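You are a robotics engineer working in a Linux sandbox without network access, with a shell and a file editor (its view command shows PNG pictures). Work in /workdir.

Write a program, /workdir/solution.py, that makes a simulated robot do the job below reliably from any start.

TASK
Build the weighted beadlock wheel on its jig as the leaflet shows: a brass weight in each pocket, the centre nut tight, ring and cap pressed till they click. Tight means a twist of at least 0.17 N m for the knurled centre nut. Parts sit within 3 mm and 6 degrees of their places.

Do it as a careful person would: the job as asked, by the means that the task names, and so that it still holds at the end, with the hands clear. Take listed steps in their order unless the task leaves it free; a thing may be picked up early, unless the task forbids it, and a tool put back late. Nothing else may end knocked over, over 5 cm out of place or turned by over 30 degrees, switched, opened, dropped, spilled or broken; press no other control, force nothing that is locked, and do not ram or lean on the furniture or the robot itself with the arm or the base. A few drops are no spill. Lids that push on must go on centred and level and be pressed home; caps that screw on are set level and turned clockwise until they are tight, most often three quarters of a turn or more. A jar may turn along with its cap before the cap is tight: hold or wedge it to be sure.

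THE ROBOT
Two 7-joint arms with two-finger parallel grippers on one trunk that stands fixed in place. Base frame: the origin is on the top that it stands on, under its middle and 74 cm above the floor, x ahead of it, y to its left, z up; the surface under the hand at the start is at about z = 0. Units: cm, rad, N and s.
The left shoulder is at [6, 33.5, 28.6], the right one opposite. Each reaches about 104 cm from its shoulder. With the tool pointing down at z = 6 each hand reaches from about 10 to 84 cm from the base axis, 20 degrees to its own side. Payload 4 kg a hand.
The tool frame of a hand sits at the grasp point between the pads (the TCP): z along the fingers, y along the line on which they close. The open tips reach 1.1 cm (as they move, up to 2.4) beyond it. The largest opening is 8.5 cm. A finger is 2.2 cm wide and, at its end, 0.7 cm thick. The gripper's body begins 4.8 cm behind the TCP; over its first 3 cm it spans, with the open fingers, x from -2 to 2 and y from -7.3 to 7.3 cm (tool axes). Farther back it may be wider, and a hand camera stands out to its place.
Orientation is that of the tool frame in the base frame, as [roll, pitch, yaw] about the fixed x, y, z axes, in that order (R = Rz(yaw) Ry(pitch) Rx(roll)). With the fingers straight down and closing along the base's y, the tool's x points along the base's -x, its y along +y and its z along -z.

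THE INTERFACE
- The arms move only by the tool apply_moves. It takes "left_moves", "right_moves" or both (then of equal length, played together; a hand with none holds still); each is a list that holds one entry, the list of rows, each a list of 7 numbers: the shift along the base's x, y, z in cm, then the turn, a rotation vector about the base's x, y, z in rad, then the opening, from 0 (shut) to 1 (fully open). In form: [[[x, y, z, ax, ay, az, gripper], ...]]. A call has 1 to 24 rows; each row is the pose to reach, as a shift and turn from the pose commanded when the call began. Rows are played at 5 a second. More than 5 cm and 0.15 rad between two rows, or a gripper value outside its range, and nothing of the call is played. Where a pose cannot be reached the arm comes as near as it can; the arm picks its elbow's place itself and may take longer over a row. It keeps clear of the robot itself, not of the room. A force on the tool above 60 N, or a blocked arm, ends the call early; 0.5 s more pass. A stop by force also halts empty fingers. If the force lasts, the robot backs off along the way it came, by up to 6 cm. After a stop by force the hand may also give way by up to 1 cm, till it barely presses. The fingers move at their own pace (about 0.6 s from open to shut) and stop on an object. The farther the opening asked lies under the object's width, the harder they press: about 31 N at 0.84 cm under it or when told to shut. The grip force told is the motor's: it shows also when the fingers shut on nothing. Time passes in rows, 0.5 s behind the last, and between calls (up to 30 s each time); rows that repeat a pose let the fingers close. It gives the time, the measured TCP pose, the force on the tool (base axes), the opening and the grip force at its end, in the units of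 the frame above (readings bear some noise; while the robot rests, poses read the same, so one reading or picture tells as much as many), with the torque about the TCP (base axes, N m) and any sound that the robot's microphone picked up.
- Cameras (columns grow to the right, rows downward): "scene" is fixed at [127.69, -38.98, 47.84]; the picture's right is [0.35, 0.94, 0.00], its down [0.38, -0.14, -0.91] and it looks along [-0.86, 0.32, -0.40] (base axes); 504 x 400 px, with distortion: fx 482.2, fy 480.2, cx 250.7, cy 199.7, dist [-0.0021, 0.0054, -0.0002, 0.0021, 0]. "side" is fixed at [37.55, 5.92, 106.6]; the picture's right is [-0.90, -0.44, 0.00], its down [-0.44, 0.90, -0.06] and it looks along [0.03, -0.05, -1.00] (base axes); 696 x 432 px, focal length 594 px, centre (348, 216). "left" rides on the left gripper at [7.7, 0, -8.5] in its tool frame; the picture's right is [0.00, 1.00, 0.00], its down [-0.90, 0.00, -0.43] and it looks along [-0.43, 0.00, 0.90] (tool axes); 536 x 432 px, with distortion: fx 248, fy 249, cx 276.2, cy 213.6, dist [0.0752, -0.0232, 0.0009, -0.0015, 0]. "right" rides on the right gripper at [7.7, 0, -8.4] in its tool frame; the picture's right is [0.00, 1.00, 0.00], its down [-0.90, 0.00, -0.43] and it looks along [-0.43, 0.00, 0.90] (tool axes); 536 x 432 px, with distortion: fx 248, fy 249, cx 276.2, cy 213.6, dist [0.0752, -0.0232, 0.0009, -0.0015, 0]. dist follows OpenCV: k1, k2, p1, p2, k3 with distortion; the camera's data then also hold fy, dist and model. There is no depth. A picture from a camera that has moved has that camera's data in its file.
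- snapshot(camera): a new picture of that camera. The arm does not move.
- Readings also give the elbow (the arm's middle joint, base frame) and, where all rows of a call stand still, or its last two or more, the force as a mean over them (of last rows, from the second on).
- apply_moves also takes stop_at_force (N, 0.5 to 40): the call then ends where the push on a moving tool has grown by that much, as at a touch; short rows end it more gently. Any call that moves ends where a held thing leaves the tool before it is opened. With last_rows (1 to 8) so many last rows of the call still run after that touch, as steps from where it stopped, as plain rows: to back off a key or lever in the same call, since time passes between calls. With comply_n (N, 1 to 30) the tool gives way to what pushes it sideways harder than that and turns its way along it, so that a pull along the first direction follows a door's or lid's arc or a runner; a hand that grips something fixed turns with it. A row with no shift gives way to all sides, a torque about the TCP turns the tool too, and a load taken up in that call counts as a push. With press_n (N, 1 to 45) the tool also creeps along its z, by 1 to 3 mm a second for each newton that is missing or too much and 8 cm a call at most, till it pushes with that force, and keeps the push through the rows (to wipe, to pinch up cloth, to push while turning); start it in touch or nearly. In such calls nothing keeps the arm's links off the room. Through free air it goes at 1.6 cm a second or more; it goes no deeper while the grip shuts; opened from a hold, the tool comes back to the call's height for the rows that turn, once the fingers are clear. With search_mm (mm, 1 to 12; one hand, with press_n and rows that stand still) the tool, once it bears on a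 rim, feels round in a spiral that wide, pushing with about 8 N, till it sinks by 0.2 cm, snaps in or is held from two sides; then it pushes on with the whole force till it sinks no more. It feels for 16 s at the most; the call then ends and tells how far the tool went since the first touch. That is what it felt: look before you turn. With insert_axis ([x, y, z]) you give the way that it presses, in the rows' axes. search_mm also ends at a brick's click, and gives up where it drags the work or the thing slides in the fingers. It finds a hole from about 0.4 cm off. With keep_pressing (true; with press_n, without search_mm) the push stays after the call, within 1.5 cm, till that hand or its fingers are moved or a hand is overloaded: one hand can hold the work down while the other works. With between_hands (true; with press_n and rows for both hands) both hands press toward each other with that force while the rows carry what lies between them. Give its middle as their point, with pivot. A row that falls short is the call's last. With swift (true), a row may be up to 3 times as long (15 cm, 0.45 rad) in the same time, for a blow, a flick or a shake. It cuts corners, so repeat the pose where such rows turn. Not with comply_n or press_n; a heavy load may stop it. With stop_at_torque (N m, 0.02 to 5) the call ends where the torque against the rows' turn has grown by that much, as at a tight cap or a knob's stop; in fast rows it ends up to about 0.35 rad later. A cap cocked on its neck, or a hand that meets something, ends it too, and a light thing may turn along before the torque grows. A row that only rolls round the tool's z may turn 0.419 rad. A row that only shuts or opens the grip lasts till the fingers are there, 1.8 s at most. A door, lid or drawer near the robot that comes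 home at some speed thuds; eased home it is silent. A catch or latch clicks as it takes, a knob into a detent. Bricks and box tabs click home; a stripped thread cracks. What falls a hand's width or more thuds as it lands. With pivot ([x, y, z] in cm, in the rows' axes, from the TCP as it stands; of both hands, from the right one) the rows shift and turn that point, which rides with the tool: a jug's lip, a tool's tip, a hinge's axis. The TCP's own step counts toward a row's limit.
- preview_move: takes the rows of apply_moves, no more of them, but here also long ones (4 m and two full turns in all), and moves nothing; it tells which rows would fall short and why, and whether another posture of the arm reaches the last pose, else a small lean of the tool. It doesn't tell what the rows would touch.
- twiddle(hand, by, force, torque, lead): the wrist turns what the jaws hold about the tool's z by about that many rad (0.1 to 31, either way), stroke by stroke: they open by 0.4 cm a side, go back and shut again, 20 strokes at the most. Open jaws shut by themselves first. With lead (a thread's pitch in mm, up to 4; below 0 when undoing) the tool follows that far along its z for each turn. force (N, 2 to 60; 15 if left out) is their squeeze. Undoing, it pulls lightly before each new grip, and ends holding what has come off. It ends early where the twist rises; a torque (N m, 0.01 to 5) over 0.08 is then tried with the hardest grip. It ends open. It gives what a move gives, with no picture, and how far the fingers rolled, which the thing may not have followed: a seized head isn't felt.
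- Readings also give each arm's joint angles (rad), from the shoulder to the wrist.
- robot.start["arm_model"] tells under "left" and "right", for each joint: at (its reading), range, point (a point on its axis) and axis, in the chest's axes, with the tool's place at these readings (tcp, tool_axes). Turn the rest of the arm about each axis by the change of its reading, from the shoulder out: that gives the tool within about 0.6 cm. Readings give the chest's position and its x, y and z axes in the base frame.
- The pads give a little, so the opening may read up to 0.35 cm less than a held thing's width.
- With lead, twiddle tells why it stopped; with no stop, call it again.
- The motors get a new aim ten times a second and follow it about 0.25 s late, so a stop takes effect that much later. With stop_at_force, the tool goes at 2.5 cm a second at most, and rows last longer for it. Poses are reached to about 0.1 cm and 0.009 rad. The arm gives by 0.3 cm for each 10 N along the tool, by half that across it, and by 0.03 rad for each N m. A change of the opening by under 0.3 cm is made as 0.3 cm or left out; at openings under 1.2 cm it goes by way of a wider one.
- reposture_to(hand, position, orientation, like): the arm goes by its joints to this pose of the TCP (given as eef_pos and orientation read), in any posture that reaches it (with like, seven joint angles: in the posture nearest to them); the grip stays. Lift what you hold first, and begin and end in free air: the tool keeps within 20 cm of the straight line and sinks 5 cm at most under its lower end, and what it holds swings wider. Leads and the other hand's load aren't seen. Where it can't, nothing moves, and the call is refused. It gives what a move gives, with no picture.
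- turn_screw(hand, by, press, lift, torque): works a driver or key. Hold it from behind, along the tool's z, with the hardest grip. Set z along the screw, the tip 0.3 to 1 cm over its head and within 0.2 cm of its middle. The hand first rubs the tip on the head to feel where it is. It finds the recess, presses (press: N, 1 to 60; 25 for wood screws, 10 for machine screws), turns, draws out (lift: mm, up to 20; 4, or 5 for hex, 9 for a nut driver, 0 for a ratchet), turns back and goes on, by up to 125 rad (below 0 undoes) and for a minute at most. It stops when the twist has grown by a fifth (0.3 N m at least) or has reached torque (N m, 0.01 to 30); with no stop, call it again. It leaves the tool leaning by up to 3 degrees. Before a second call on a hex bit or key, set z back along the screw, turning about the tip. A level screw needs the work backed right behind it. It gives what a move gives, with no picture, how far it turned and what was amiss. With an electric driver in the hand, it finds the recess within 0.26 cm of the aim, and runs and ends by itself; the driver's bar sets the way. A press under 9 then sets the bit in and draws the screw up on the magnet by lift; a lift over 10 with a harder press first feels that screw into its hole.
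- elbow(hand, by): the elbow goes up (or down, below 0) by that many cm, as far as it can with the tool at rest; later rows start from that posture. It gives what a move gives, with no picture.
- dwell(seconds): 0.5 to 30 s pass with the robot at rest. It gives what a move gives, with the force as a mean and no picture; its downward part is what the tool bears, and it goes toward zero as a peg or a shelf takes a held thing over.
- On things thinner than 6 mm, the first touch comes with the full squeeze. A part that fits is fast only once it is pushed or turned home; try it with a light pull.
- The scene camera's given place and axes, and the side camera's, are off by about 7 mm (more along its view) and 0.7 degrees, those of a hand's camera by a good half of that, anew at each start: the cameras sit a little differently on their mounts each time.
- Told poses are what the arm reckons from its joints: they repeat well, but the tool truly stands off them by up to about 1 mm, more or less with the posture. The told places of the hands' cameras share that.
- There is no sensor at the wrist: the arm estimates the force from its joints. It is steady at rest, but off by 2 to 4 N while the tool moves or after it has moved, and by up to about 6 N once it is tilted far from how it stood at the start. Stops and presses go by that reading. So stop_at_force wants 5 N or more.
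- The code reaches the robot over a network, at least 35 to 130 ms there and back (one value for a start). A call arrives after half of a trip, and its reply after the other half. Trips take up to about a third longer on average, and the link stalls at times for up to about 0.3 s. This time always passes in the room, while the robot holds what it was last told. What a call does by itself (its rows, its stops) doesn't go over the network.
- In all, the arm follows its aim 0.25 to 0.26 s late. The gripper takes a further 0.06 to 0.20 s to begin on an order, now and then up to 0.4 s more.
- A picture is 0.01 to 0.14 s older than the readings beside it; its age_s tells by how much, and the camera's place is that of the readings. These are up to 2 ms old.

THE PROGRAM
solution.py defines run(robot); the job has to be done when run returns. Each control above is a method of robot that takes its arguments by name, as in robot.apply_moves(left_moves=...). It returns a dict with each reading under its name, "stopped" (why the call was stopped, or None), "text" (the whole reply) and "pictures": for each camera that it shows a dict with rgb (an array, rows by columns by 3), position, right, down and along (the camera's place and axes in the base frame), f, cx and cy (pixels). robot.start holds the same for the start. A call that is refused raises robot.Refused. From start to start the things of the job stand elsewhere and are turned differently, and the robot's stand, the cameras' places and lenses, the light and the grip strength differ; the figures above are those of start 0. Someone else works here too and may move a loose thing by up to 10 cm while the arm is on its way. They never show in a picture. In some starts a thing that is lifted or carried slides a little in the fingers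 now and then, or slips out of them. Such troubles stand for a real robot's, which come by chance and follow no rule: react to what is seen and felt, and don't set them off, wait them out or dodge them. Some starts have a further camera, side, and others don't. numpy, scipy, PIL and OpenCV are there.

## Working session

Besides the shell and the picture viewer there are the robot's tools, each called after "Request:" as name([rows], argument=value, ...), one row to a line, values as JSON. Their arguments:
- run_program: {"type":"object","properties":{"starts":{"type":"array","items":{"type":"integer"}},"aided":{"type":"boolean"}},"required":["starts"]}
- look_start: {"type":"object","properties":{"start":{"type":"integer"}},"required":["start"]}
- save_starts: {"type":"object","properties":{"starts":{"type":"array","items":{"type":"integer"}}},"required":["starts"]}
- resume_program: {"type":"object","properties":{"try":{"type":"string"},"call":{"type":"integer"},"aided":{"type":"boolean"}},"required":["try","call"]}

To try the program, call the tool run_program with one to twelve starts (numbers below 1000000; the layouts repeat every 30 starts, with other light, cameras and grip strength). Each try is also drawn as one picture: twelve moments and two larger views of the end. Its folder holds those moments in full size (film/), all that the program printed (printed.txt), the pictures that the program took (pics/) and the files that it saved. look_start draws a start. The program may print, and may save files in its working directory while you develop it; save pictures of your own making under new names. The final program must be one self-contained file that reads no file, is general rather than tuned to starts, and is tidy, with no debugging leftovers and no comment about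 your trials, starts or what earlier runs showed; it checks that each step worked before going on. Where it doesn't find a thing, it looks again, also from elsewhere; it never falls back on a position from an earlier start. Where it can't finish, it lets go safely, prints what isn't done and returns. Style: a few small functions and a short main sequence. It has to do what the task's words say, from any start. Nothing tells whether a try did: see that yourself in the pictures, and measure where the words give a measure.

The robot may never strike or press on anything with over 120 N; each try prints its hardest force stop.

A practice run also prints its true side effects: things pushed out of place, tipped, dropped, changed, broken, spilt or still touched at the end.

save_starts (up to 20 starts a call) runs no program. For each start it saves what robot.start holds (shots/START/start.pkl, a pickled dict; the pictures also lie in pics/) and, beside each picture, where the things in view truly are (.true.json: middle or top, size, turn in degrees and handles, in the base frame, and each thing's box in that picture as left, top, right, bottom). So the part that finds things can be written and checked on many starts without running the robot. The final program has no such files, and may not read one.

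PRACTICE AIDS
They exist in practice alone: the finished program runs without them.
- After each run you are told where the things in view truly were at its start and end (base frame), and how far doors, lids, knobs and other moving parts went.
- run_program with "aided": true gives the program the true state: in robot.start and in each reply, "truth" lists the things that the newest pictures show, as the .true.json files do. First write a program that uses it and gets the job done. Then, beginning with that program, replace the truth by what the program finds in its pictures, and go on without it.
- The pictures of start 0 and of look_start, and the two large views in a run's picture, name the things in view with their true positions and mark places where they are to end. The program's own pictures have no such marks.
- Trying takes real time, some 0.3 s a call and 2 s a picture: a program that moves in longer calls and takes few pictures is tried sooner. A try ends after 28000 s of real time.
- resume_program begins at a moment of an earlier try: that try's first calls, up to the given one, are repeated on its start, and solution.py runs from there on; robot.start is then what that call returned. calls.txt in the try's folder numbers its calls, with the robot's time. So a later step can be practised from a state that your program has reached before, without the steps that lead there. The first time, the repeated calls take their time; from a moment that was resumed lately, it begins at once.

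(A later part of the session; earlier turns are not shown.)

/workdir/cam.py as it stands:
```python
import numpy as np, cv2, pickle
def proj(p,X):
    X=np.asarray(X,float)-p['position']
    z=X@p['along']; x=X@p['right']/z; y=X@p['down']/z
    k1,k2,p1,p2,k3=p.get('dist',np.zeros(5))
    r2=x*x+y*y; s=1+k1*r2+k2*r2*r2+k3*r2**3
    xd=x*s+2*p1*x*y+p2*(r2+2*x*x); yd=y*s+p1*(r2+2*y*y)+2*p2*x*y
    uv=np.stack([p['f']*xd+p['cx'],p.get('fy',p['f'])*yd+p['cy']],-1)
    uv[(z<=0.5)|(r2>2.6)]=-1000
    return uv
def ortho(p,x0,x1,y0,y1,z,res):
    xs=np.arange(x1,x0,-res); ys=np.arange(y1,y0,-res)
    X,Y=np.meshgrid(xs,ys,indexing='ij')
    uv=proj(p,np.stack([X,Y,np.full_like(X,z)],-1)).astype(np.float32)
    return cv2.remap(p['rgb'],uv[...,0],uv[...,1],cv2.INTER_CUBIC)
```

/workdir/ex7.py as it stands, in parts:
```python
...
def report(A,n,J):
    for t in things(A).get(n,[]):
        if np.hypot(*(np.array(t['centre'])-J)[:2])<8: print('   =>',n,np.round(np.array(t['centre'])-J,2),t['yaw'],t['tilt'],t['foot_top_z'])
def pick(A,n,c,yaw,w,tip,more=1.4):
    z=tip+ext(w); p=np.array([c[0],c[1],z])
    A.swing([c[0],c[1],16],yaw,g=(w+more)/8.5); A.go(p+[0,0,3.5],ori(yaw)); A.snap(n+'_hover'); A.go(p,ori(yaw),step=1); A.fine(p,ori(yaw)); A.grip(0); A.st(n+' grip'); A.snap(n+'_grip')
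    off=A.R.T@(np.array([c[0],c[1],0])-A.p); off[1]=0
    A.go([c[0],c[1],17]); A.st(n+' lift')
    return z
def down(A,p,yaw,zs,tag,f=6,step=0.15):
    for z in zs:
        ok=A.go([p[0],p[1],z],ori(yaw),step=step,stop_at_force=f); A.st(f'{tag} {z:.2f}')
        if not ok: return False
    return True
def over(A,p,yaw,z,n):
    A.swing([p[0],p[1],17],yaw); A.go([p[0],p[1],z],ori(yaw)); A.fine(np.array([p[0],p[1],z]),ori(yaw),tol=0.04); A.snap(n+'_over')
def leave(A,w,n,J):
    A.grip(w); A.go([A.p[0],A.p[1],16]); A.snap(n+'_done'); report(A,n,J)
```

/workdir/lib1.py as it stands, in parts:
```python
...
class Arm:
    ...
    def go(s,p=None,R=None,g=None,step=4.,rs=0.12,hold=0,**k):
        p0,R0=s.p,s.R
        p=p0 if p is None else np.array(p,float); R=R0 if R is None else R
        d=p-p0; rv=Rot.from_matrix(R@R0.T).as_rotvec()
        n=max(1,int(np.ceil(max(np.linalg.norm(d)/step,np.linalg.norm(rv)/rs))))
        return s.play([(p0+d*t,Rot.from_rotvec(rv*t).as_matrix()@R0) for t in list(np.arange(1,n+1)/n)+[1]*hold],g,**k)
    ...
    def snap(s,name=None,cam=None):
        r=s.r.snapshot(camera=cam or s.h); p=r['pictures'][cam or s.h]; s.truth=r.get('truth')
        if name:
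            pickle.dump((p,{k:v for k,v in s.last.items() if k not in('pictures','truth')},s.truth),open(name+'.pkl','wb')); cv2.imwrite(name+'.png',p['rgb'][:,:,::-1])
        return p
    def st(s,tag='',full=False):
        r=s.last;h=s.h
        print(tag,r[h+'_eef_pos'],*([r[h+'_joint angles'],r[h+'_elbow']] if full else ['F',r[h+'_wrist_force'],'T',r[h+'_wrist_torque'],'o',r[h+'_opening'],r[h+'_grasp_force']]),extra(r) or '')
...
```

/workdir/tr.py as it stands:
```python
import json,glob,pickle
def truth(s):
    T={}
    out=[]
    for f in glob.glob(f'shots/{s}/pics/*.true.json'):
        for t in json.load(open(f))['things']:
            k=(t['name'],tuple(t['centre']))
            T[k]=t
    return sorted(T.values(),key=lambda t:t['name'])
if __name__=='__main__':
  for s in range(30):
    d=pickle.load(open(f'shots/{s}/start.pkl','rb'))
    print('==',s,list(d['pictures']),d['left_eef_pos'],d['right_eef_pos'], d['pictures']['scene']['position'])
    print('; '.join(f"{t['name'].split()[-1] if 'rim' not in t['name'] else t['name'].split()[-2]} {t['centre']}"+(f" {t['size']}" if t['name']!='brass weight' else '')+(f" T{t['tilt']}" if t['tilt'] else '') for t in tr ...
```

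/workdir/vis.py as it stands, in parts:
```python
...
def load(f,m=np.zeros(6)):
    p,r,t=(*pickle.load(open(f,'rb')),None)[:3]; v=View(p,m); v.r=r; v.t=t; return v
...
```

```bash
cd /workdir && tail -3 runs/015_start5/calls.txt && cat > ex8.py <<'E'
def run(robot):
    sys.stdout=open('log.txt','w',buffering=1)
    A=Arm(robot,'right'); A.last=robot.dwell(seconds=0.5); A.g=3.57/8.5
    np.set_printoptions(precision=3,suppress=True)
    J=np.array([30.54,-5.035,0])
    A.st('start'); report(A,'nut',J)
    for t in (0.3,0.35,0.4,0.5,0.7,1.0):
        A.last=robot.twiddle(hand='right',by=3,lead=1.25,torque=t,force=15)
        A.st(f'tw {t}'); print(A.last['right_orientation'], A.last['time_s']); report(A,'nut',J); report(A,'hub',J)
    A.go([J[0],J[1],17]); A.snap('nut_done')
    y=0.3; z=pick(A,'cap',[19.1,-14.8],y,2.3,0.3)
    over(A,J,y,z+10.9,'cap'); down(A,J,y,[z+9.8],'cap'); report(A,'cap',J)
    for f in (8,12,16,20,25):
        A.go(press_n=f,hold=8); A.st(f'cap press {f}'); report(A,'cap',J)
    leave(A,3.5,'cap',J)
E
cat vis.py lib1.py ex7.py ex8.py > solution.py
```

```text
389 617.6 s snapshot
390 617.7 s snapshot
391 617.8 s snapshot
```

Request:
resume_program(try="runs/015_start5", call=391, aided=true)

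```text
start 5: the program ran to its end; ended at 777 s after 54 calls; force stops 0; side effects: none; picture: runs/016_start5/film.png
truly, at the start (base frame, cm): hex hub middle [44.0, -2.9, 3.9], turned 5.0 degrees; brass disc middle [38.3, -8.6, 0.4], turned 85.0 degrees; inner rim middle [17.2, 14.6, 0.9], turned -58.0 degrees; trail tyre middle [41.4, 26.2, 1.9], turned -86.0 degrees; retaining plate middle [45.8, 4.0, 0.6], turned -123.0 degrees; spoked outer rim middle [18.7, -7.4, 0.6], turned 109.0 degrees; brass weight middle [33.9, 2.6, 1.1], turned 25.0 degrees; brass weight middle [16.3, 21.0, 1.1], turned 128.0 degrees; brass weight middle [46.6, 10.2, 1.1], turned 27.0 degrees; brass weight middle [30.0, -7.2, 1.9], turned -10.0 degrees; brass weight middle [29.0, -14.1, 1.1], turned -64.0 degrees; brass weight middle [49.7, 15.6, 1.1], turned -11.0 degrees; beadlock ring middle [38.0, -30.4, 2.5], turned -86.0 degrees; knurled centre nut middle [44.7, -8.9, 0.8], turned 133.0 degrees; hub cap middle [19.1, -14.8, 0.6], turned -83.0 degrees; leaflet middle [63.7, -2.3, 13.3], turned -92.0 degrees
truly, at the end (base frame, cm): trail tyre middle [30.6, -5.0, 6.3], turned -112.0 degrees; retaining plate middle [30.5, -5.0, 7.1], turned -137.0 degrees; spoked outer rim middle [30.5, -5.0, 8.4], turned 93.0 degrees; beadlock ring middle [30.5, -5.0, 8.9], turned -102.0 degrees; knurled centre nut middle [30.5, -5.0, 9.7], turned 96.0 degrees; hub cap middle [30.5, -5.0, 10.7], turned -83.0 degrees; weight block middle [29.2, 11.0, 0.6], turned -90.0 degrees; ring rest middle [37.8, -26.2, 1.1], turned -86.0 degrees; leaflet middle [63.7, -2.3, 13.3], turned -92.0 degrees
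```

```bash
cd /workdir && cat runs/016_start5/log.txt | cut -c1-400
```

```text
start [30.51, -5.09, 11.54] F [-0.7, 1.1, -1.5] T [-0.2, -0.08, 0.0] o 3.57 0.1 
   => nut [-0.04  0.04  9.7 ] 105.0 0 [9.0, 10.5]
tw 0.3 [30.52, -5.11, 11.51] F [-1.6, -0.9, -1.5] T [-0.01, -0.19, 0.03] o 3.65 0.1 ['fingers rolled: 0.838', 'strokes: 2', 'stopped: the twist at the wrist rose to the torque asked for']
[-3.136, 0.009, -0.702] 634.6
   => nut [-0.04  0.04  9.7 ] 108.0 0 [9.0, 10.5]
   => hub [-0.04  0.04  6.1 ] 28.0 0 [2.2, 10.0]
tw 0.35 [30.53, -5.11, 11.5] F [-0.6, -0.1, -1.1] T [-0.07, 0.03, -0.04] o 3.65 0.0 ['fingers rolled: 0.855', 'strokes: 2', 'stopped: the twist at the wrist rose to the torque asked for']
[-3.137, 0.01, -0.778] 650.8
   => nut [-0.04  0.04  9.7 ] 108.0 0 [9.0, 10.5]
   => hub [-0.04  0.04  6.1 ] 30.0 0 [2.2, 10.0]
tw 0.4 [30.53, -5.09, 11.54] F [-0.5, -0.6, -0.2] T [-0.02, -0.04, 0.08] o 3.65 0.1 ['fingers rolled: 3.002', 'strokes: 3']
[3.14, 0.012, -1.683] 669.8
   => nut [-0.04  0.04  9.7 ] 100.0 0 [9.0, 10.5]
   => hub [-0.04  0.04  6.1 ] 24.0 0 [2.2, 10.0]
tw 0.5 [30.56, -5.06, 11.56] F [0.1, -0.7, -1.1] T [0.0, 0.03, 0.09] o 3.6 0.0 ['fingers rolled: 3.002', 'strokes: 2']
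[3.135, 0.01, -2.588] 689.7
   => nut [-0.04  0.04  9.7 ] 103.0 0 [9.0, 10.5]
   => hub [-0.04  0.04  6.1 ] 29.0 0 [2.2, 10.0]
tw 0.7 [30.54, -5.06, 11.64] F [-2.2, -0.3, -0.7] T [0.06, -0.27, 0.04] o 3.57 0.0 ['fingers rolled: 3.002', 'strokes: 3']
[3.14, 0.007, -2.442] 714.3
   => nut [-0.04  0.04  9.7 ] 102.0 0 [9.0, 10.5]
   => hub [-0.04  0.04  6.1 ] 30.0 0 [2.2, 10.0]
tw 1.0 [30.51, -5.07, 11.76] F [-0.9, -0.7, -2.0] T [0.15, -0.02, -0.06] o 3.65 0.0 ['fingers rolled: 3.002', 'strokes: 3']
[-3.135, 0.014, -2.287] 737.7
   => nut [-0.04  0.04  9.7 ] 96.0 0 [9.0, 10.5]
   => hub [-0.04  0.04  6.1 ] 24.0 0 [2.2, 10.0]
!! ['right hand out of reach, approached as far as the arm can: row 4 (row 4: joint 4 at its end (1 is at the shoulder); short by 0.9 cm and 0.0 rad)']
!! ['right hand out of reach, approached as far as the arm can: row 1 (row 1: joint 4 at its end (1 is at the shoulder); short by 0.4 cm and 0.017 rad)']
cap grip [19.28, -14.66, 2.72] F [0.4, -1.6, -0.1] T [0.14, 0.08, 0.04] o 2.23 33.1 
cap lift [19.09, -14.79, 16.99] F [-1.2, 0.1, 0.2] T [-0.02, -0.14, -0.11] o 2.23 32.7 
cap 12.49 [30.59, -5.02, 12.87] F [-1.3, 0.1, 0.9] T [-0.17, -0.18, 0.08] o 2.23 32.9 ["stopped in row 8 (right hand): F's line, as far along as t"]
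   => cap [-0.04  0.04 10.8 ] -83.0 0 [10.2, 11.3]
cap press 8 [30.61, -4.97, 12.77] F [-2.2, -0.1, 7.3] T [-0.33, -0.29, 0.12] o 2.23 32.6 ['heard: snap']
   => cap [-0.04  0.04 10.7 ] -83.0 0 [10.1, 11.2]
cap press 12 [30.6, -4.96, 12.77] F [-0.4, 0.2, 10.3] T [-0.37, -0.21, 0.14] o 2.23 32.5 
   => cap [-0.04  0.04 10.7 ] -83.0 0 [10.1, 11.2]
cap press 16 [30.6, -4.95, 12.77] F [-1.3, -1.3, 14.5] T [-0.25, -0.19, 0.07] o 2.23 32.7 
   => cap [-0.04  0.04 10.7 ] -83.0 0 [10.1, 11.2]
cap press 20 [30.6, -4.94, 12.76] F [-0.7, -2.2, 21.1] T [-0.28, -0.06, 0.09] o 2.23 33.2 
   => cap [-0.04  0.04 10.7 ] -83.0 0 [10.1, 11.2]
cap press 25 [30.61, -4.94, 12.75] F [-1.5, -1.5, 25.3] T [-0.28, -0.06, 0.1] o 2.23 32.9 
   => cap [-0.04  0.04 10.6 ] -83.0 0 [10.1, 11.2]
   => cap [-0.04  0.04 10.7 ] -83.0 0 [10.1, 11.2]
```

View /workdir/runs/016_start5/film.png

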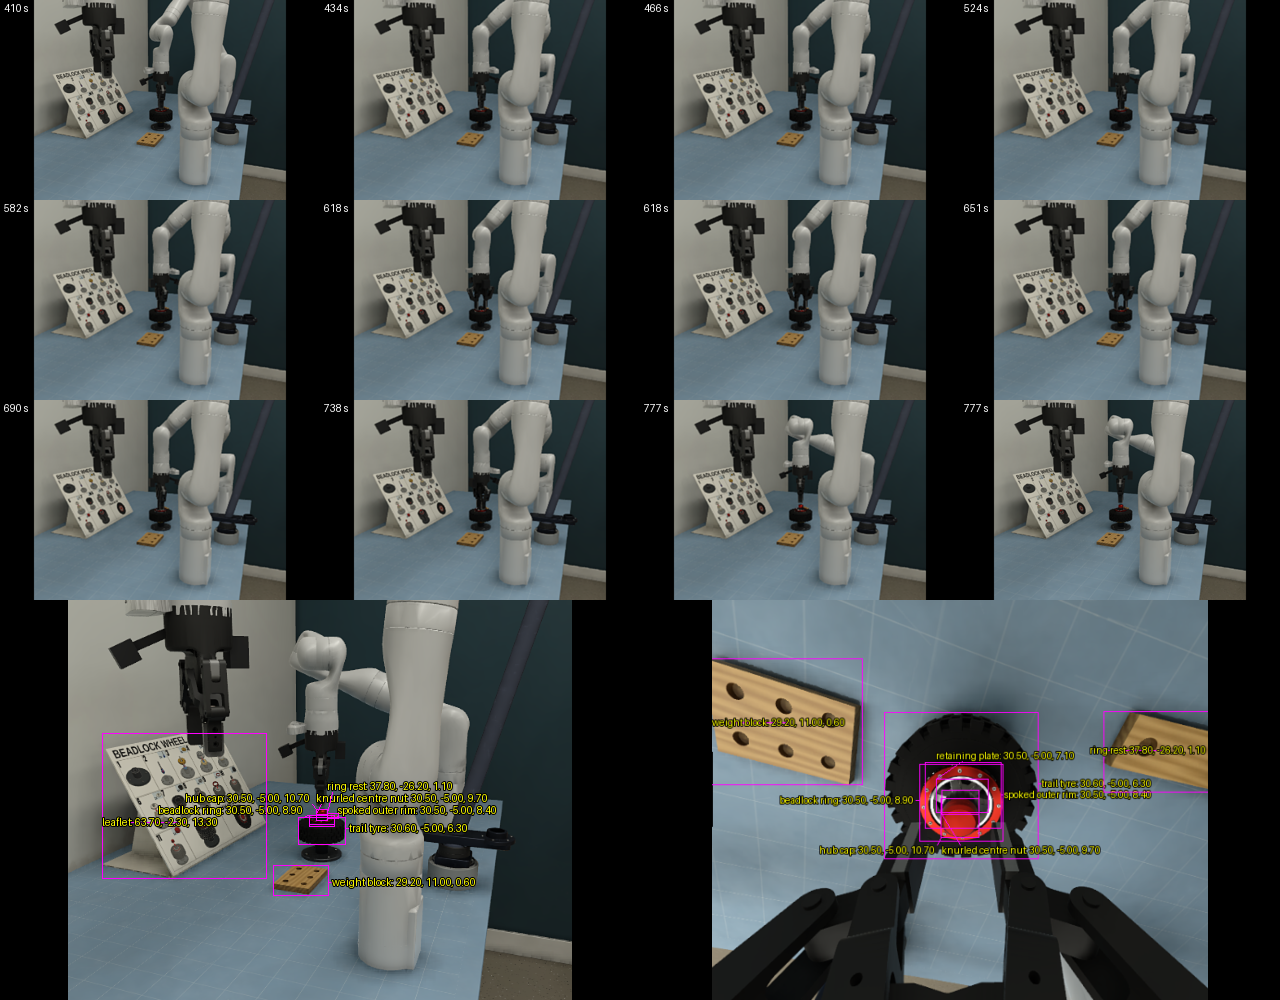

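```bash
cd /workdir
python3 - <<'E'
from tr import *
for s in range(30):
    T=truth(s); d=pickle.load(open(f'shots/{s}/start.pkl','rb'))
    nm=lambda n:{'hex hub':'H','brass disc':'D','inner rim':'I','trail tyre':'T','retaining plate':'P','spoked outer rim':'O','brass weight':'w','beadlock ring':'R','knurled centre nut':'N','hub cap':'C','leaflet':'LF','weight block':'blk','ring rest':'rest'}[n]
    print(s,'side' in d['pictures'],' '.join(f"{nm(t['name'])}({t['centre'][0]:.0f},{t['centre'][1]:.0f}"+(f",z{t['centre'][2]}" if t['name']=='brass weight' and t['centre'][2]!=1.1 else '')+(f",{t['yaw']:.0f}d" if t['name'] in('leaflet',) else '')+")" for t in T))
E
```

```text
0 True R(68,8) D(65,-4) w(33,-18) w(22,1) w(41,5) w(37,-12) w(9,-0) w(48,-4,z1.9) H(53,5) C(85,6) I(32,-28) N(64,-10) LF(56,26,-6d) P(50,-20) O(57,-5) T(22,17)
1 True R(35,-40) D(22,-10) w(26,17) w(11,3) w(36,-7) w(41,-4) w(44,-8) w(44,-29) H(28,-23) C(19,-42) I(38,-22) N(22,-24) LF(60,-15,-85d) P(31,22) O(27,-55) T(47,19)
2 True R(37,-15) D(15,-4) w(41,8) w(16,4) w(17,10) w(28,-10) w(35,16) w(28,41) H(43,19) C(26,-32) I(14,24) N(30,1) LF(57,2,-94d) P(36,8) O(16,-21) T(44,34)
3 True R(33,-16) D(20,-15) w(23,1,z1.9) w(9,14) w(10,-9) w(14,-5) w(7,6) w(14,8) H(27,-32) C(26,-8) I(32,9) N(17,-21) LF(50,-3,-96d) P(4,24) O(31,-26) T(28,33)
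4 True R(40,-24) D(28,-26) w(40,-8) w(35,8) w(18,34) w(7,13) w(46,19) w(46,3) H(31,-3) C(39,3) I(21,-8) N(22,-26) LF(63,-0,-81d) P(16,19) O(20,2) T(39,37)
5 True R(38,-30) D(38,-9) w(34,3) w(16,21) w(47,10) w(30,-7,z1.9) w(29,-14) w(50,16) H(44,-3) C(19,-15) I(17,15) N(45,-9) LF(64,-2,-92d) P(46,4) O(19,-7) T(41,26)
6 True R(28,-31) D(22,-47) w(26,-7,z1.9) w(16,0) w(33,9) w(26,-13,z1.9) w(16,-16) w(11,6) H(33,-3) C(38,-28) I(14,-9) N(36,-50) P(36,-10) rest(29,-27) O(4,-14) T(37,25)
7 True R(29,-24) D(21,-42) w(24,32) w(21,35) w(7,9) w(35,-19) w(12,-3) w(7,2) H(12,3) C(35,-37) I(32,-2) N(18,-31) LF(51,-1,-94d) P(33,11) O(8,-20) T(31,21)
8 True R(40,-16) D(10,-20) w(25,44) w(40,2) w(33,28) w(35,-1) w(24,24) w(33,21) H(52,-24) C(47,-14) I(35,46) N(26,-12) P(18,41) rest(39,-12) O(26,3) T(42,30)
9 True R(33,-18) D(18,-4) w(43,25) w(44,-8) w(26,-11) w(18,-2,z1.8) w(19,11) w(31,-26) H(18,-30) C(27,-5) I(44,2) N(49,-24) LF(62,9,-99d) P(25,5) O(30,-32) T(29,31)
10 True R(66,10) D(45,-28) w(18,-2) w(48,-14) w(39,-19) w(49,-7,z1.9) w(24,5) w(26,-14) H(39,12) C(69,-24) I(41,2) N(62,-7) LF(53,27,1d) P(16,-9) O(62,-1) T(14,15)
11 True R(39,-21) D(40,-30) w(47,-2) w(15,2) w(22,-7) w(53,17) w(32,6,z0.5) w(44,22) H(18,-21) C(21,-16) I(41,14) N(24,-29) P(20,14) O(41,-0) T(45,30) blk(29,16)
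12 True R(43,-17) D(23,-8) w(23,9) w(15,10) w(21,19) w(41,10) w(32,39) w(32,2,z1.9) H(30,-10) C(44,-36) I(21,2) N(29,-17) P(41,19) rest(43,-13) O(21,-32) T(38,29)
13 True R(43,-35) D(30,-20) w(38,-4) w(22,-6) w(24,-13) w(42,-16) w(43,5) w(52,3) H(38,-18) C(22,-48) I(14,18) N(20,-33) P(35,23) rest(42,-31) O(14,-11) T(55,20)
14 True R(38,-32) D(48,-42) w(30,-25) w(27,-3) w(17,14) w(35,-3) w(20,-23) w(25,20) H(42,-16) C(38,-47) I(39,-8) N(22,-43) LF(61,-10,-89d) P(12,-4) O(25,-16) T(48,22)
15 True R(39,-31) D(16,-6) w(29,-18) w(19,-13) w(16,22) w(37,-1) w(28,-9,z1.9) w(27,19) H(28,-29) C(25,-4) I(42,-9) N(22,-23) LF(60,-16,-88d) P(13,4) O(36,-49) T(39,28)
16 True R(29,-12) D(31,-28) w(10,7) w(15,-1) w(39,-6) w(26,8,z1.9) w(35,4) w(15,39) H(4,-24) C(41,0) I(17,5) N(17,-31) LF(56,5,-86d) P(32,20) O(19,-22) T(33,35)
17 True R(62,8) D(54,-8) w(55,-8,z1.8) w(45,-1,z1.9) w(18,-18) w(31,-13) w(56,-22) w(61,-10) H(40,-15) C(73,-12) I(40,8) N(61,-17) LF(44,28,2d) P(9,-16) O(75,10) T(18,8)
18 True R(40,-28) D(11,2) w(38,-0) w(31,-21) w(36,5) w(45,4) w(37,9) w(41,6) H(18,-3) C(41,-11) I(12,16) N(31,-44) P(23,-10) rest(39,-24) O(14,-19) T(40,24)
19 True R(44,-17) D(18,4) w(53,27) w(20,34) w(40,-3) w(38,6) w(42,14) w(14,16) H(19,-5) C(33,-15) I(16,-15) N(40,-32) P(9,10) rest(44,-13) O(32,-7) T(39,27)
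20 True R(41,-9) D(50,-30) w(30,-12) w(29,-2,z1.9) w(42,20) w(51,23) w(46,6) w(33,-9) H(44,-40) C(16,-18) I(18,39) N(25,-9) P(24,27) O(13,-3) T(38,32) blk(29,16)
21 True R(29,-30) D(37,-7) w(24,-1,z1.9) w(31,0) w(40,15) w(18,-19) w(6,10) w(26,21) H(31,-15) C(36,-26) I(37,8) N(16,-37) LF(58,-5,-98d) P(13,12) O(2,-19) T(38,30)
22 True R(38,-22) D(30,-8) w(40,13) w(37,4) w(38,8) w(23,-15) w(21,3) w(30,-8,z1.8) H(18,-34) C(45,-10) I(51,28) N(10,-15) P(18,17) rest(38,-18) O(41,-2) T(27,34)
23 True R(38,-42) D(38,-51) w(12,-18) w(24,-22) w(43,6) w(33,-27) w(30,-13) w(44,-27) H(26,-17) C(28,-45) I(42,-14) N(25,-52) LF(60,-20,-97d) P(18,-4) O(19,-14) T(15,19)
24 True R(28,-35) D(15,-23) w(22,-26) w(21,-8,z0.5) w(7,18) w(17,16) w(31,-19) w(6,-4) H(34,-45) C(5,-20) I(28,-4) N(16,-40) LF(51,-11,-75d) P(13,-14) O(30,-54) T(27,16)
25 True R(37,-26) D(20,-11) w(26,-19) w(31,18) w(35,3) w(23,32) w(40,14) w(20,-9,z1.8) H(24,-31) C(28,1) I(16,0) N(31,-9) P(16,29) rest(37,-22) O(8,-44) T(35,30)
26 True R(39,-21) D(40,10) w(15,-4) w(41,-4) w(27,-12) w(21,21) w(22,-11) w(35,31) H(44,-31) C(45,-9) I(18,2) N(31,-9) LF(60,-4,-91d) P(41,26) O(24,-22) T(26,36)
27 True R(41,-23) D(30,-20) w(22,3) w(23,7) w(16,-15) w(6,10) w(47,2) w(21,34) H(37,-5) C(17,-24) I(41,17) N(6,-21) LF(62,12,-92d) P(40,8) O(26,-7) T(38,36)
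28 True R(35,-35) D(14,-21) w(25,22) w(30,-11,z1.9) w(32,2) w(15,21) w(17,-0) w(32,22) H(36,-5) C(27,-4) I(37,-14) N(20,-34) LF(55,-8,-88d) P(13,8) O(26,-24) T(33,30)
29 True R(41,-20) D(25,5) w(33,-0,z1.9) w(30,-8) w(22,11) w(41,-2) w(30,3,z1.9) w(36,16) H(27,-42) C(18,-12) I(41,5) N(32,-14) P(15,24) rest(41,-16) O(39,-36) T(45,29)
```

```bash
cd /workdir && python3 - <<'E'
import cv2,numpy as np,pickle
ims=[]
for s in (0,3,7,11,16,24):
    d=pickle.load(open(f'shots/{s}/start.pkl','rb'))
    im=d['pictures']['scene']['rgb'][:,:,::-1]
    ims.append(cv2.resize(im,(504,400)))
    print(s,d['pictures']['scene']['position'],d['pictures']['scene']['rgb'].shape,d['pictures']['left']['rgb'].shape,d['pictures']['left']['f'],d['left_eef_pos'],d['right_eef_pos'],d['chest position'] if 'chest position' in d else [k for k in d])
cv2.imwrite('pics/a.png',np.vstack([np.hstack(ims[:3]),np.hstack(ims[3:])]))
E
```

```text
0 [127.69 -38.98  47.84] (400, 504, 3) (432, 536, 3) 248.0 [41.96, 18.77, 28.66] [43.15, -15.92, 30.32] [0.01, 0.01, 28.59]
3 [ 35.44 -77.1   47.53] (400, 504, 3) (432, 536, 3) 248.0 [44.5, 11.59, 31.28] [47.95, -25.68, 30.41] [-0.0, -0.0, 28.58]
7 [29.95 80.62 40.65] (400, 504, 3) (432, 536, 3) 248.0 [42.6, 17.28, 29.11] [43.61, -14.59, 27.02] [0.01, -0.01, 28.57]
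11 [63.94 75.38 42.93] (400, 504, 3) (432, 536, 3) 248.0 [43.25, 15.68, 24.85] [49.12, -23.24, 32.13] [-0.01, -0.01, 28.58]
16 [56.42 87.48 38.16] (400, 504, 3) (432, 536, 3) 248.0 [52.8, 38.09, 24.5] [45.49, -6.91, 26.08] [-0.01, 0.02, 28.58]
24 [51.65 64.31 40.86] (400, 504, 3) (432, 536, 3) 248.0 [54.3, -1.84, 33.44] [46.66, -54.44, 25.46] [-0.0, -0.0, 28.57]
```

View /workdir/pics/a.png

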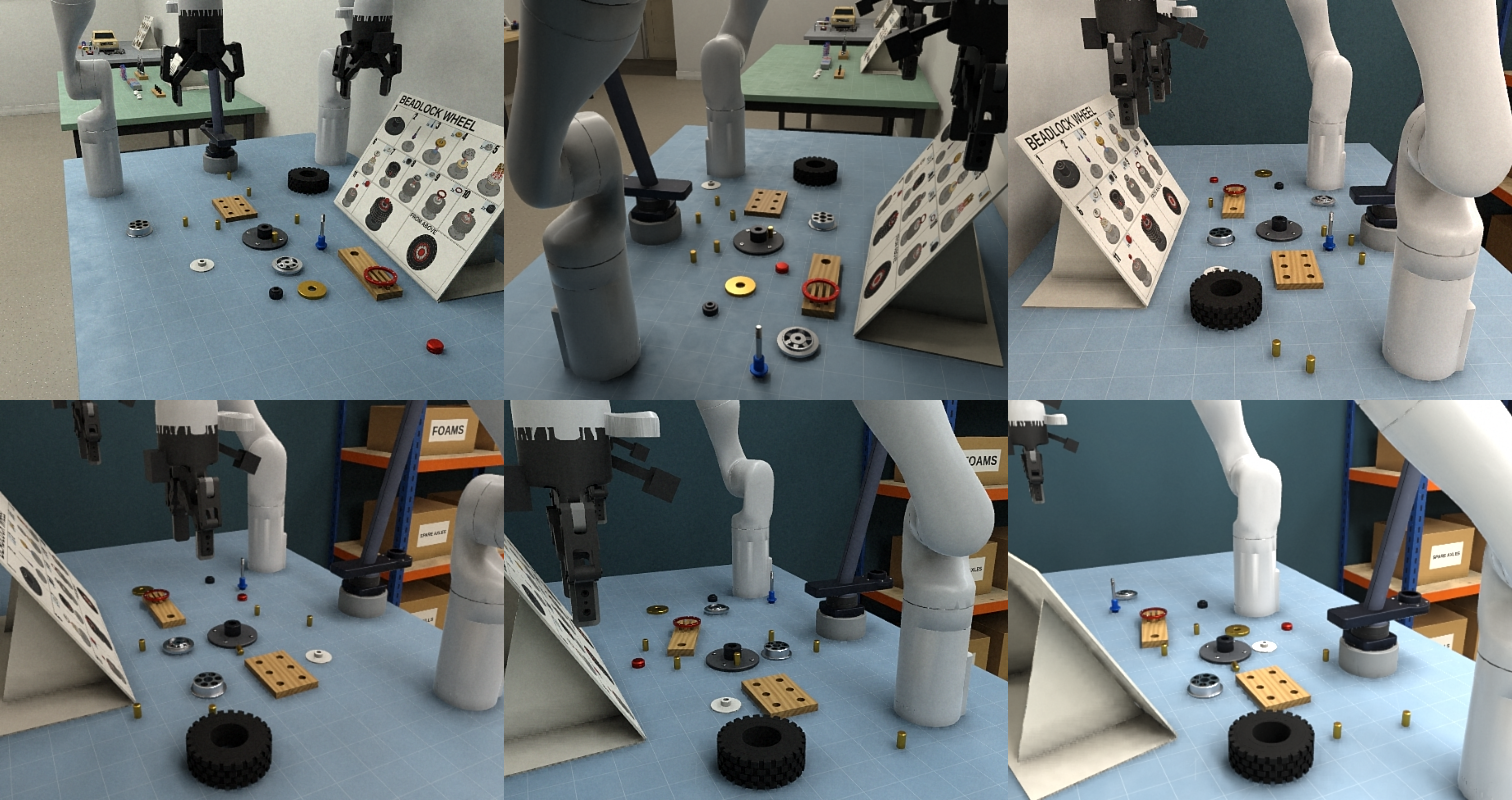

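```bash
cd /workdir && python3 - <<'E'
import cv2,numpy as np,pickle
from cam import *
ims=[]
for s in (0,10,17,3,24,23):
    d=pickle.load(open(f'shots/{s}/start.pkl','rb'))
    a=ortho(d['pictures']['side'],-20,110,-90,80,0,0.35)[:,:,::-1].copy()
    b=ortho(d['pictures']['scene'],-20,110,-90,80,0,0.35)[:,:,::-1].copy()
    a=np.where(a.sum(2,keepdims=True)>0,a,b)
    for x in range(0,101,20): cv2.putText(a,str(x),(0,int((110-x)/.35)+4),0,.4,(0,255,255)); cv2.line(a,(22,int((110-x)/.35)),(30,int((110-x)/.35)),(0,255,255))
    for y in range(-80,80,20): cv2.putText(a,str(y),(int((80-y)/.35)-8,365),0,.4,(0,255,255)); cv2.line(a,(int((80-y)/.35),345),(int((80-y)/.35),352),(0,255,255))
    ims.append(a)
cv2.imwrite('pics/a.png',np.vstack([np.hstack(ims[:3]),np.hstack(ims[3:])]))
for s in range(30):
    d=pickle.load(open(f'shots/{s}/start.pkl','rb')); print(s,np.round(d['left_eef_pos']),np.round(d['right_eef_pos']),np.round(d['left_orientation'],1),np.round(d['left_joint angles'][6],1),np.round(d['right_joint angles'][6],1),end=' | ')
E
```

```text
0 [42. 19. 29.] [ 43. -16.  30.] [3.1 0.  3.1] 2.6 2.5 | 1 [46.  4. 25.] [ 37. -27.  33.] [-3.1  0.   3.1] 2.4 2.3 | 2 [46. 29. 27.] [ 45. -11.  33.] [-3.1  0.  -3.1] 2.2 2.5 | 3 [44. 12. 31.] [ 48. -26.  30.] [-3.1  0.   3.1] 2.4 2.4 | 4 [50. 22. 26.] [ 45. -11.  32.] [-3.1  0.  -3.1] 2.5 2.5 | 5 [43. 16. 31.] [ 50. -21.  30.] [ 3.1  0.  -3.1] 2.5 2.4 | 6 [36.  9. 35.] [ 36. -29.  34.] [-3.1  0.  -3.1] 2.4 2.3 | 7 [43. 17. 29.] [ 44. -15.  27.] [ 3.1  0.  -3.1] 2.6 2.5 | 8 [46. 30. 25.] [ 44. -13.  26.] [ 3.1  0.  -3.1] 2.4 2.4 | 9 [43. 17. 26.] [ 49. -24.  31.] [-3.1 -0.   3.1] 2.5 2.5 | 10 [41. 21. 35.] [ 43. -16.  35.] [3.1 0.  3.1] 2.8 2.5 | 11 [43. 16. 25.] [ 49. -23.  32.] [3.1 0.  3.1] 2.4 2.5 | 12 [47. 28. 29.] [ 43. -16.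  34.] [ 3.1  0.  -3.1] 2.5 2.5 | 13 [45.  9. 28.] [ 44. -37.  32.] [-3.1  0.  -3.1] 2.4 -2.6 | 14 [46.  7. 28.] [ 48. -42.  27.] [-3.1  0.  -3.1] 2.4 -2.6 | 15 [54.  8. 30.] [ 48. -46.  31.] [ 3.1  0.  -3.1] 2.5 -2.5 | 16 [53. 38. 24.] [45. -7. 26.] [3.1 0.  3.1] -2.7 2.4 | 17 [43. 16. 33.] [ 48. -26.  34.] [-3.1  0.  -3.1] 2.5 2.5 | 18 [43. 15. 30.] [ 49. -25.  30.] [-3.1  0.   3.1] 2.6 2.5 | 19 [50. 38. 34.] [ 44. -13.  33.] [-3.1  0.   3.1] -2.7 2.4 | 20 [42. 19. 28.] [ 48. -25.  29.] [3.1 0.  3.1] 2.6 2.4 | 21 [46.  6. 26.] [ 46. -28.  35.] [-3.1  0.  -3.1] 2.4 2.5 | 22 [36. 10. 35.] [ 38. -26.  35.] [-3.1  0.  -3.1] 2.4 2.3 | 23 [45. -9. 28.] [ 46. -53.  27.] [-3.1  0.  -3.1] 2.4 -2.4 | 24 [54. -2. 33.] [ 47. -54.  25.] [-3.1  0.  -3.1] 2.5 -2.4 | 25 [36. 10. 35.] [ 38. -26.  35.] [-3.1  0.  -3.1] 2.4 2.3 | 26 [43. 15. 35.] [ 49. -23.  25.] [3.1 0.  3.1] 2.5 2.4 | 27 [51. 36. 26.] [ 45. -11.  32.] [-3.1  0.  -3.1] -2.8 2.5 | 28 [46. 30. 31.] [ 45. -11.  30.] [3.1 0.  3.1] 2.6 2.4 | 29 [45.  8. 32.] [ 46. -29.  25.] [-3.1  0.  -3.1] 2.5 2.3 | 
```

View /workdir/pics/a.png

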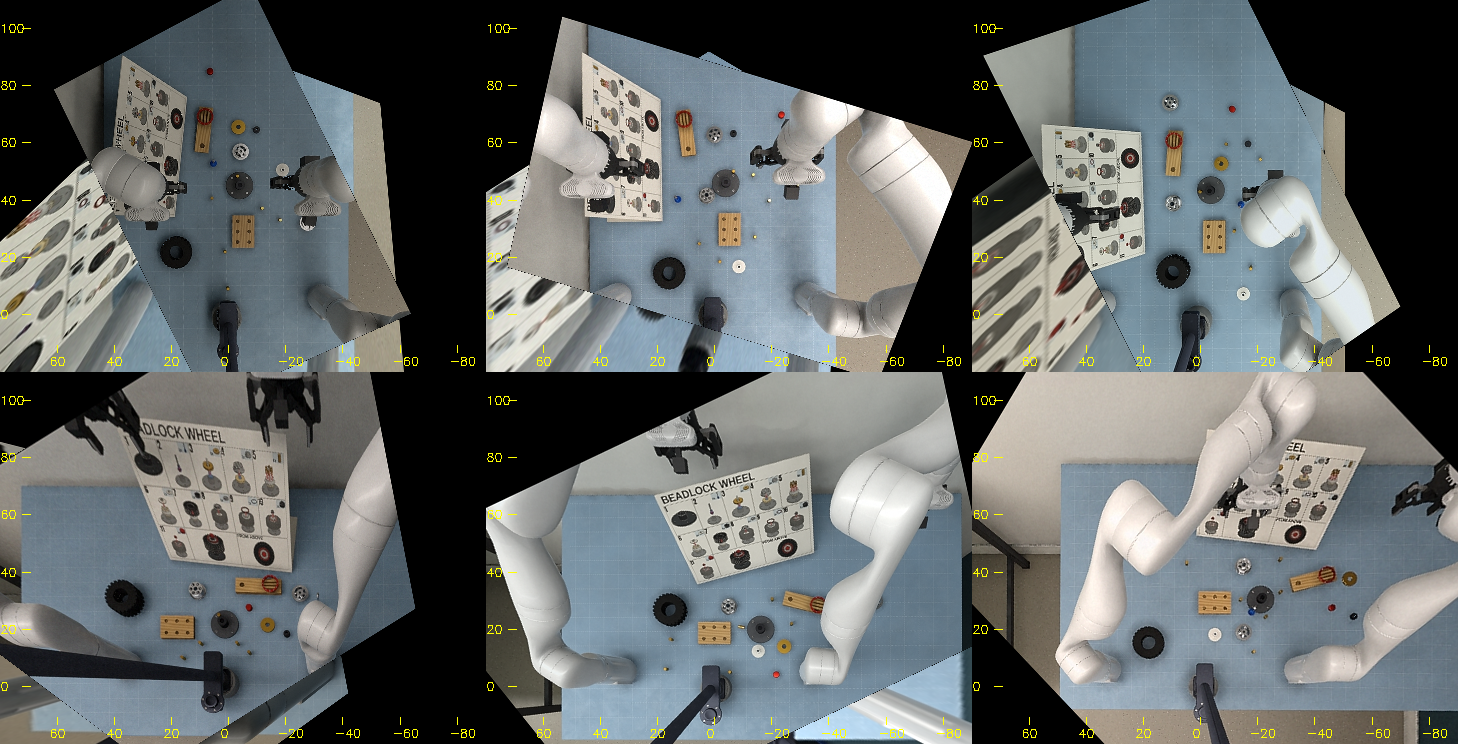

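```bash
cd /workdir && python3 - <<'E'
import pickle,numpy as np
d=pickle.load(open('shots/0/start.pkl','rb'))
m=d['arm_model']
print(m.keys()); 
for k,v in m['left'].items(): print(k,v)
print({k:(v if k!='rgb' else v.shape) for k,v in d['pictures']['left'].items()})
for s in (0,16,13):
    d=pickle.load(open(f'shots/{s}/start.pkl','rb'))
    for h,sg in(('left',1),('right',-1)):
        p=d[h+'_eef_pos']; az=np.arctan2(p[1]-33.5*sg,p[0]-6); print(s,h,round(az,2),round((np.pi-az+np.pi)%(2*np.pi)-np.pi,2),d[h+'_joint angles'])
print(sorted(set((float(pickle.load(open(f'shots/{s}/start.pkl','rb'))['pictures'][h]['f']),) for s in range(30) for h in('left','right'))))
E
nproc; free -m
```

```text
dict_keys(['left', 'right'])
at [-0.01274, 0.25063, -0.49044, 1.67098, 0.12357, 1.2514, 2.63841]
range [[-3.05433, 3.05433], [-2.19911, 2.19911], [-3.05433, 3.05433], [0.03491, 2.53073], [-3.05433, 3.05433], [-2.04204, 2.04204], [-3.05433, 3.05433]]
point [[6.0, 33.0, -12.83], [5.99, 33.54, 0.0], [11.2, 34.24, 20.38], [16.14, 33.74, 40.84], [33.18, 23.63, 34.36], [41.98, 18.76, 31.02], [41.96, 18.75, 14.28]]
axis [[0.0, 0.0, -1.0], [-0.0127, 0.9999, 0.0], [0.248, 0.0031, 0.9688], [0.445, 0.8879, -0.1168], [0.8314, -0.4581, -0.3146], [0.4827, 0.8758, 0.0002], [-0.0004, 0.0005, -1.0]]
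slides [False, False, False, False, False, False, False]
tcp [41.96, 18.76, 0.07]
tool_axes [[-1.0, 0.0004, 0.0004], [0.0004, 1.0, 0.0005], [-0.0004, 0.0005, -1.0]]
{'position': array([34.36, 18.75, 37.23]), 'right': array([6.e-04, 1.e+00, 1.e-04]), 'down': array([ 9.034e-01, -6.000e-04,  4.288e-01]), 'along': array([ 4.288e-01, -2.000e-04, -9.034e-01]), 'f': 248.0, 'cx': 276.2, 'cy': 213.6, 'fy': 249.0, 'dist': array([ 0.0752, -0.0232,  0.0009, -0.0015,  0.    ]), 'model': 'radial', 'age_s': 0.089, 'rgb': (432, 536, 3)}
0 left -0.39 -2.75 [-0.012, 0.251, -0.49, 1.67, 0.124, 1.251, 2.639]
0 right 0.44 2.7 [-0.115, 0.339, -0.75, 1.56, 0.236, 1.335, 2.48]
16 left 0.1 3.04 [0.403, 0.513, 0.81, 1.524, -0.38, 1.269, -2.684]
16 right 0.59 2.55 [0.337, 0.459, -0.38, 1.452, 0.176, 1.264, 2.405]
13 left -0.56 -2.58 [0.236, 0.435, -0.482, 1.457, 0.204, 1.3, 2.407]
13 right -0.09 -3.05 [0.831, 0.351, 1.292, 1.644, -0.342, 1.407, -2.641]
[(248.0,)]
2
               total        used        free      shared  buff/cache   available
Mem:            3984         287        3730          13         179        3697
Swap:              0           0           0
```

```bash
mkdir -p /workdir/src && cd /workdir && cat > src/a_base.py <<'E'
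"""Builds the weighted beadlock wheel on its jig. Lengths are in cm, angles in rad, forces in N."""
from dataclasses import dataclass, field

import cv2
import numpy as np
from scipy import ndimage
from scipy.optimize import least_squares
from scipy.spatial.transform import Rotation

UP = np.array([0.0, 0.0, 1.0])
FULL_OPENING = 8.5


class Failed(Exception):
    """The job cannot be carried on."""


# ---------------------------------------------------------------- geometry

def wrap(angle):
    return (angle + np.pi) % (2 * np.pi) - np.pi


def heading(angle):
    return np.stack([np.cos(angle), np.sin(angle), 0 * angle], -1)


def at_height(point, z):
    return np.array([point[0], point[1], z], float)


def apart(a, b):
    """Distance as seen from above."""
    return np.linalg.norm(np.asarray(a)[..., :2] - np.asarray(b)[..., :2], axis=-1)


def tool_axes(yaw, tilt=0.0):
    """Fingers down, the camera toward yaw, the wrist leaning toward the camera by tilt."""
    return Rotation.from_euler('ZY', [yaw, tilt]).as_matrix() * [1, -1, -1]


def tip_reach(width):
    """How far the fingertips stand beyond the TCP at an opening."""
    return np.sqrt(32.66 - (width / 2 - 0.6) ** 2) - 3.3


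# ---------------------------------------------------------------- the arms

class Arm:
    def __init__(self, robot, hand):
        self.robot, self.hand = robot, hand
        self.side = 1 if hand == 'left' else -1
        self.shoulder = np.array([6.0, 33.2 * self.side, 28.6])
        self.reading = robot.start
        self.asked = min(self.opening, FULL_OPENING)
        self.mount = np.zeros(6)
        self.jig = None

    @property
    def position(self):
        return np.array(self.reading[self.hand + '_eef_pos'])

    @property
    def axes(self):
        return Rotation.from_euler('xyz', self.reading[self.hand + '_orientation']).as_matrix()

    @property
    def opening(self):
        return self.reading[self.hand + '_opening']

    @property
    def yaw(self):
        return np.arctan2(self.axes[0, 1], -self.axes[1, 1])

    def outward(self, point):
        return np.arctan2(point[1] - self.shoulder[1], point[0] - self.shoulder[0])

    def station(self, radius, swing, z):
        """A point by its distance from the shoulder and its swing away from the other arm."""
        return at_height(self.shoulder + radius * heading(swing * self.side), z)

    def told(self, words):
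        return words in self.reading['text']

    def play(self, poses, **options):
        """Runs through the poses; tells whether the last one was reached."""
        for first in range(0, len(poses), 24):
            rows = [[*(p - self.position), *Rotation.from_matrix(axes @ self.axes.T).as_rotvec(),
                     self.asked / FULL_OPENING] for p, axes in poses[first:first + 24]]
            self.reading = self.robot.apply_moves(**{self.hand + '_moves': [np.array(rows).tolist()]}, **options)
            if self.reading['stopped'] or self.told('out of reach'):
                return False
        return True

    def line(self, position, axes=None, step=4.0, **options):
        shift = position - self.position
        turn = Rotation.from_matrix((self.axes if axes is None else axes) @ self.axes.T).as_rotvec()
        rows = int(max(np.linalg.norm(shift) / step, np.linalg.norm(turn) / 0.12)) + 1
        return self.play([(self.position + t * shift, Rotation.from_rotvec(t * turn).as_matrix() @ self.axes)
                          for t in np.arange(1, rows + 1) / rows], **options)

    def arc(self, position, yaw, tilt=0.0):
        """Poses that lead round the shoulder to a pose, the wrist kept off its stops."""
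        def polar(p, yaw, tilt):
            return np.array([apart(p, self.shoulder), self.outward(p), p[2], wrap(yaw - self.outward(p)), tilt])
        begin, end = polar(self.position, self.yaw, np.arcsin(-self.axes[2, 0])), polar(position, yaw, tilt)
        roll = -self.reading[self.hand + '_joint angles'][6]
        begin[3] = roll + wrap(begin[3] - roll)
        d = end - begin
        length = np.linalg.norm([d[0], d[1] * max(begin[0], end[0]), d[2]])
        rows = int(max(length / 4, np.hypot(d[1] + d[3], d[4]) / 0.12)) + 1
        return [(at_height(self.shoulder + r * heading(az), z), tool_axes(az + turn, lean))
                for r, az, z, turn, lean in begin + np.outer(np.arange(1, rows + 1) / rows, d)]

    def open_to(self, width):
        self.asked = float(np.clip(width, 0, FULL_OPENING))
        self.play([(self.position, self.axes)])

    def look(self):
        return View(self.robot.snapshot(camera=self.hand)['pictures'][self.hand], self)

E
cat > dev_collect.py <<'E'
import sys,pickle
class View:
    n=0
    def __init__(s,pic,arm): s.pic=pic
def snap(arm,tag,store):
    r=arm.robot.snapshot(camera=arm.hand)
    p=dict(r['pictures'][arm.hand]); 
    store.append(dict(tag=tag,hand=arm.hand,pic=p,reading={k:v for k,v in arm.reading.items() if k not in('pictures','truth','arm_model')},truth=r.get('truth')))
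def run(robot):
    sys.stdout=open('log.txt','w',buffering=1); np.set_printoptions(precision=2,suppress=True,linewidth=200)
    arms=[Arm(robot,h) for h in('left','right')]; S=[]
    lf=[t for t in robot.start['truth'] if t['name']=='leaflet']
    turned=any(t['centre'][0]>60 and t['name']=='beadlock ring' for t in robot.start['truth'])
    def go(a,p,yaw):
        ok=a.play(a.arc(p,yaw)); 
        print(a.hand,ok,a.position,a.reading[a.hand+'_joint angles'],a.reading[a.hand+'_elbow'],a.reading['stopped'] or '')
    for a in arms:
        a.line(at_height(a.position,34))
    for a in sorted(arms,key=lambda a:-a.side*a.position[1]):
        p=a.station(34,0,36); go(a,p,a.outward(p)-1.5*np.sign(a.reading[a.hand+'_joint angles'][6])*1); 
        go(a,p,0)
    for a in arms:
        st=[('A',36,-0.4,(-2.1,0,2.1)),('B',31,-1.0,(1.6,0,-1.6))]
        if not(turned and a.side==1): st.append(('C',31,0.5,(-1.6,1.6)))
        if turned: st.append(('D',60,-0.45,(-1.6,1.6)))
        for n,r,sw,turns in st:
            p=a.station(r,sw,33)
            for t in turns:
                go(a,p,a.outward(p)+t); snap(a,n,S)
        p=a.station(34,0,36); go(a,p,0)
    pickle.dump(dict(views=S,truth=robot.start['truth']),open('survey.pkl','wb'))
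E
cat src/a_base.py dev_collect.py > solution.py
```

```text
(no output)
```

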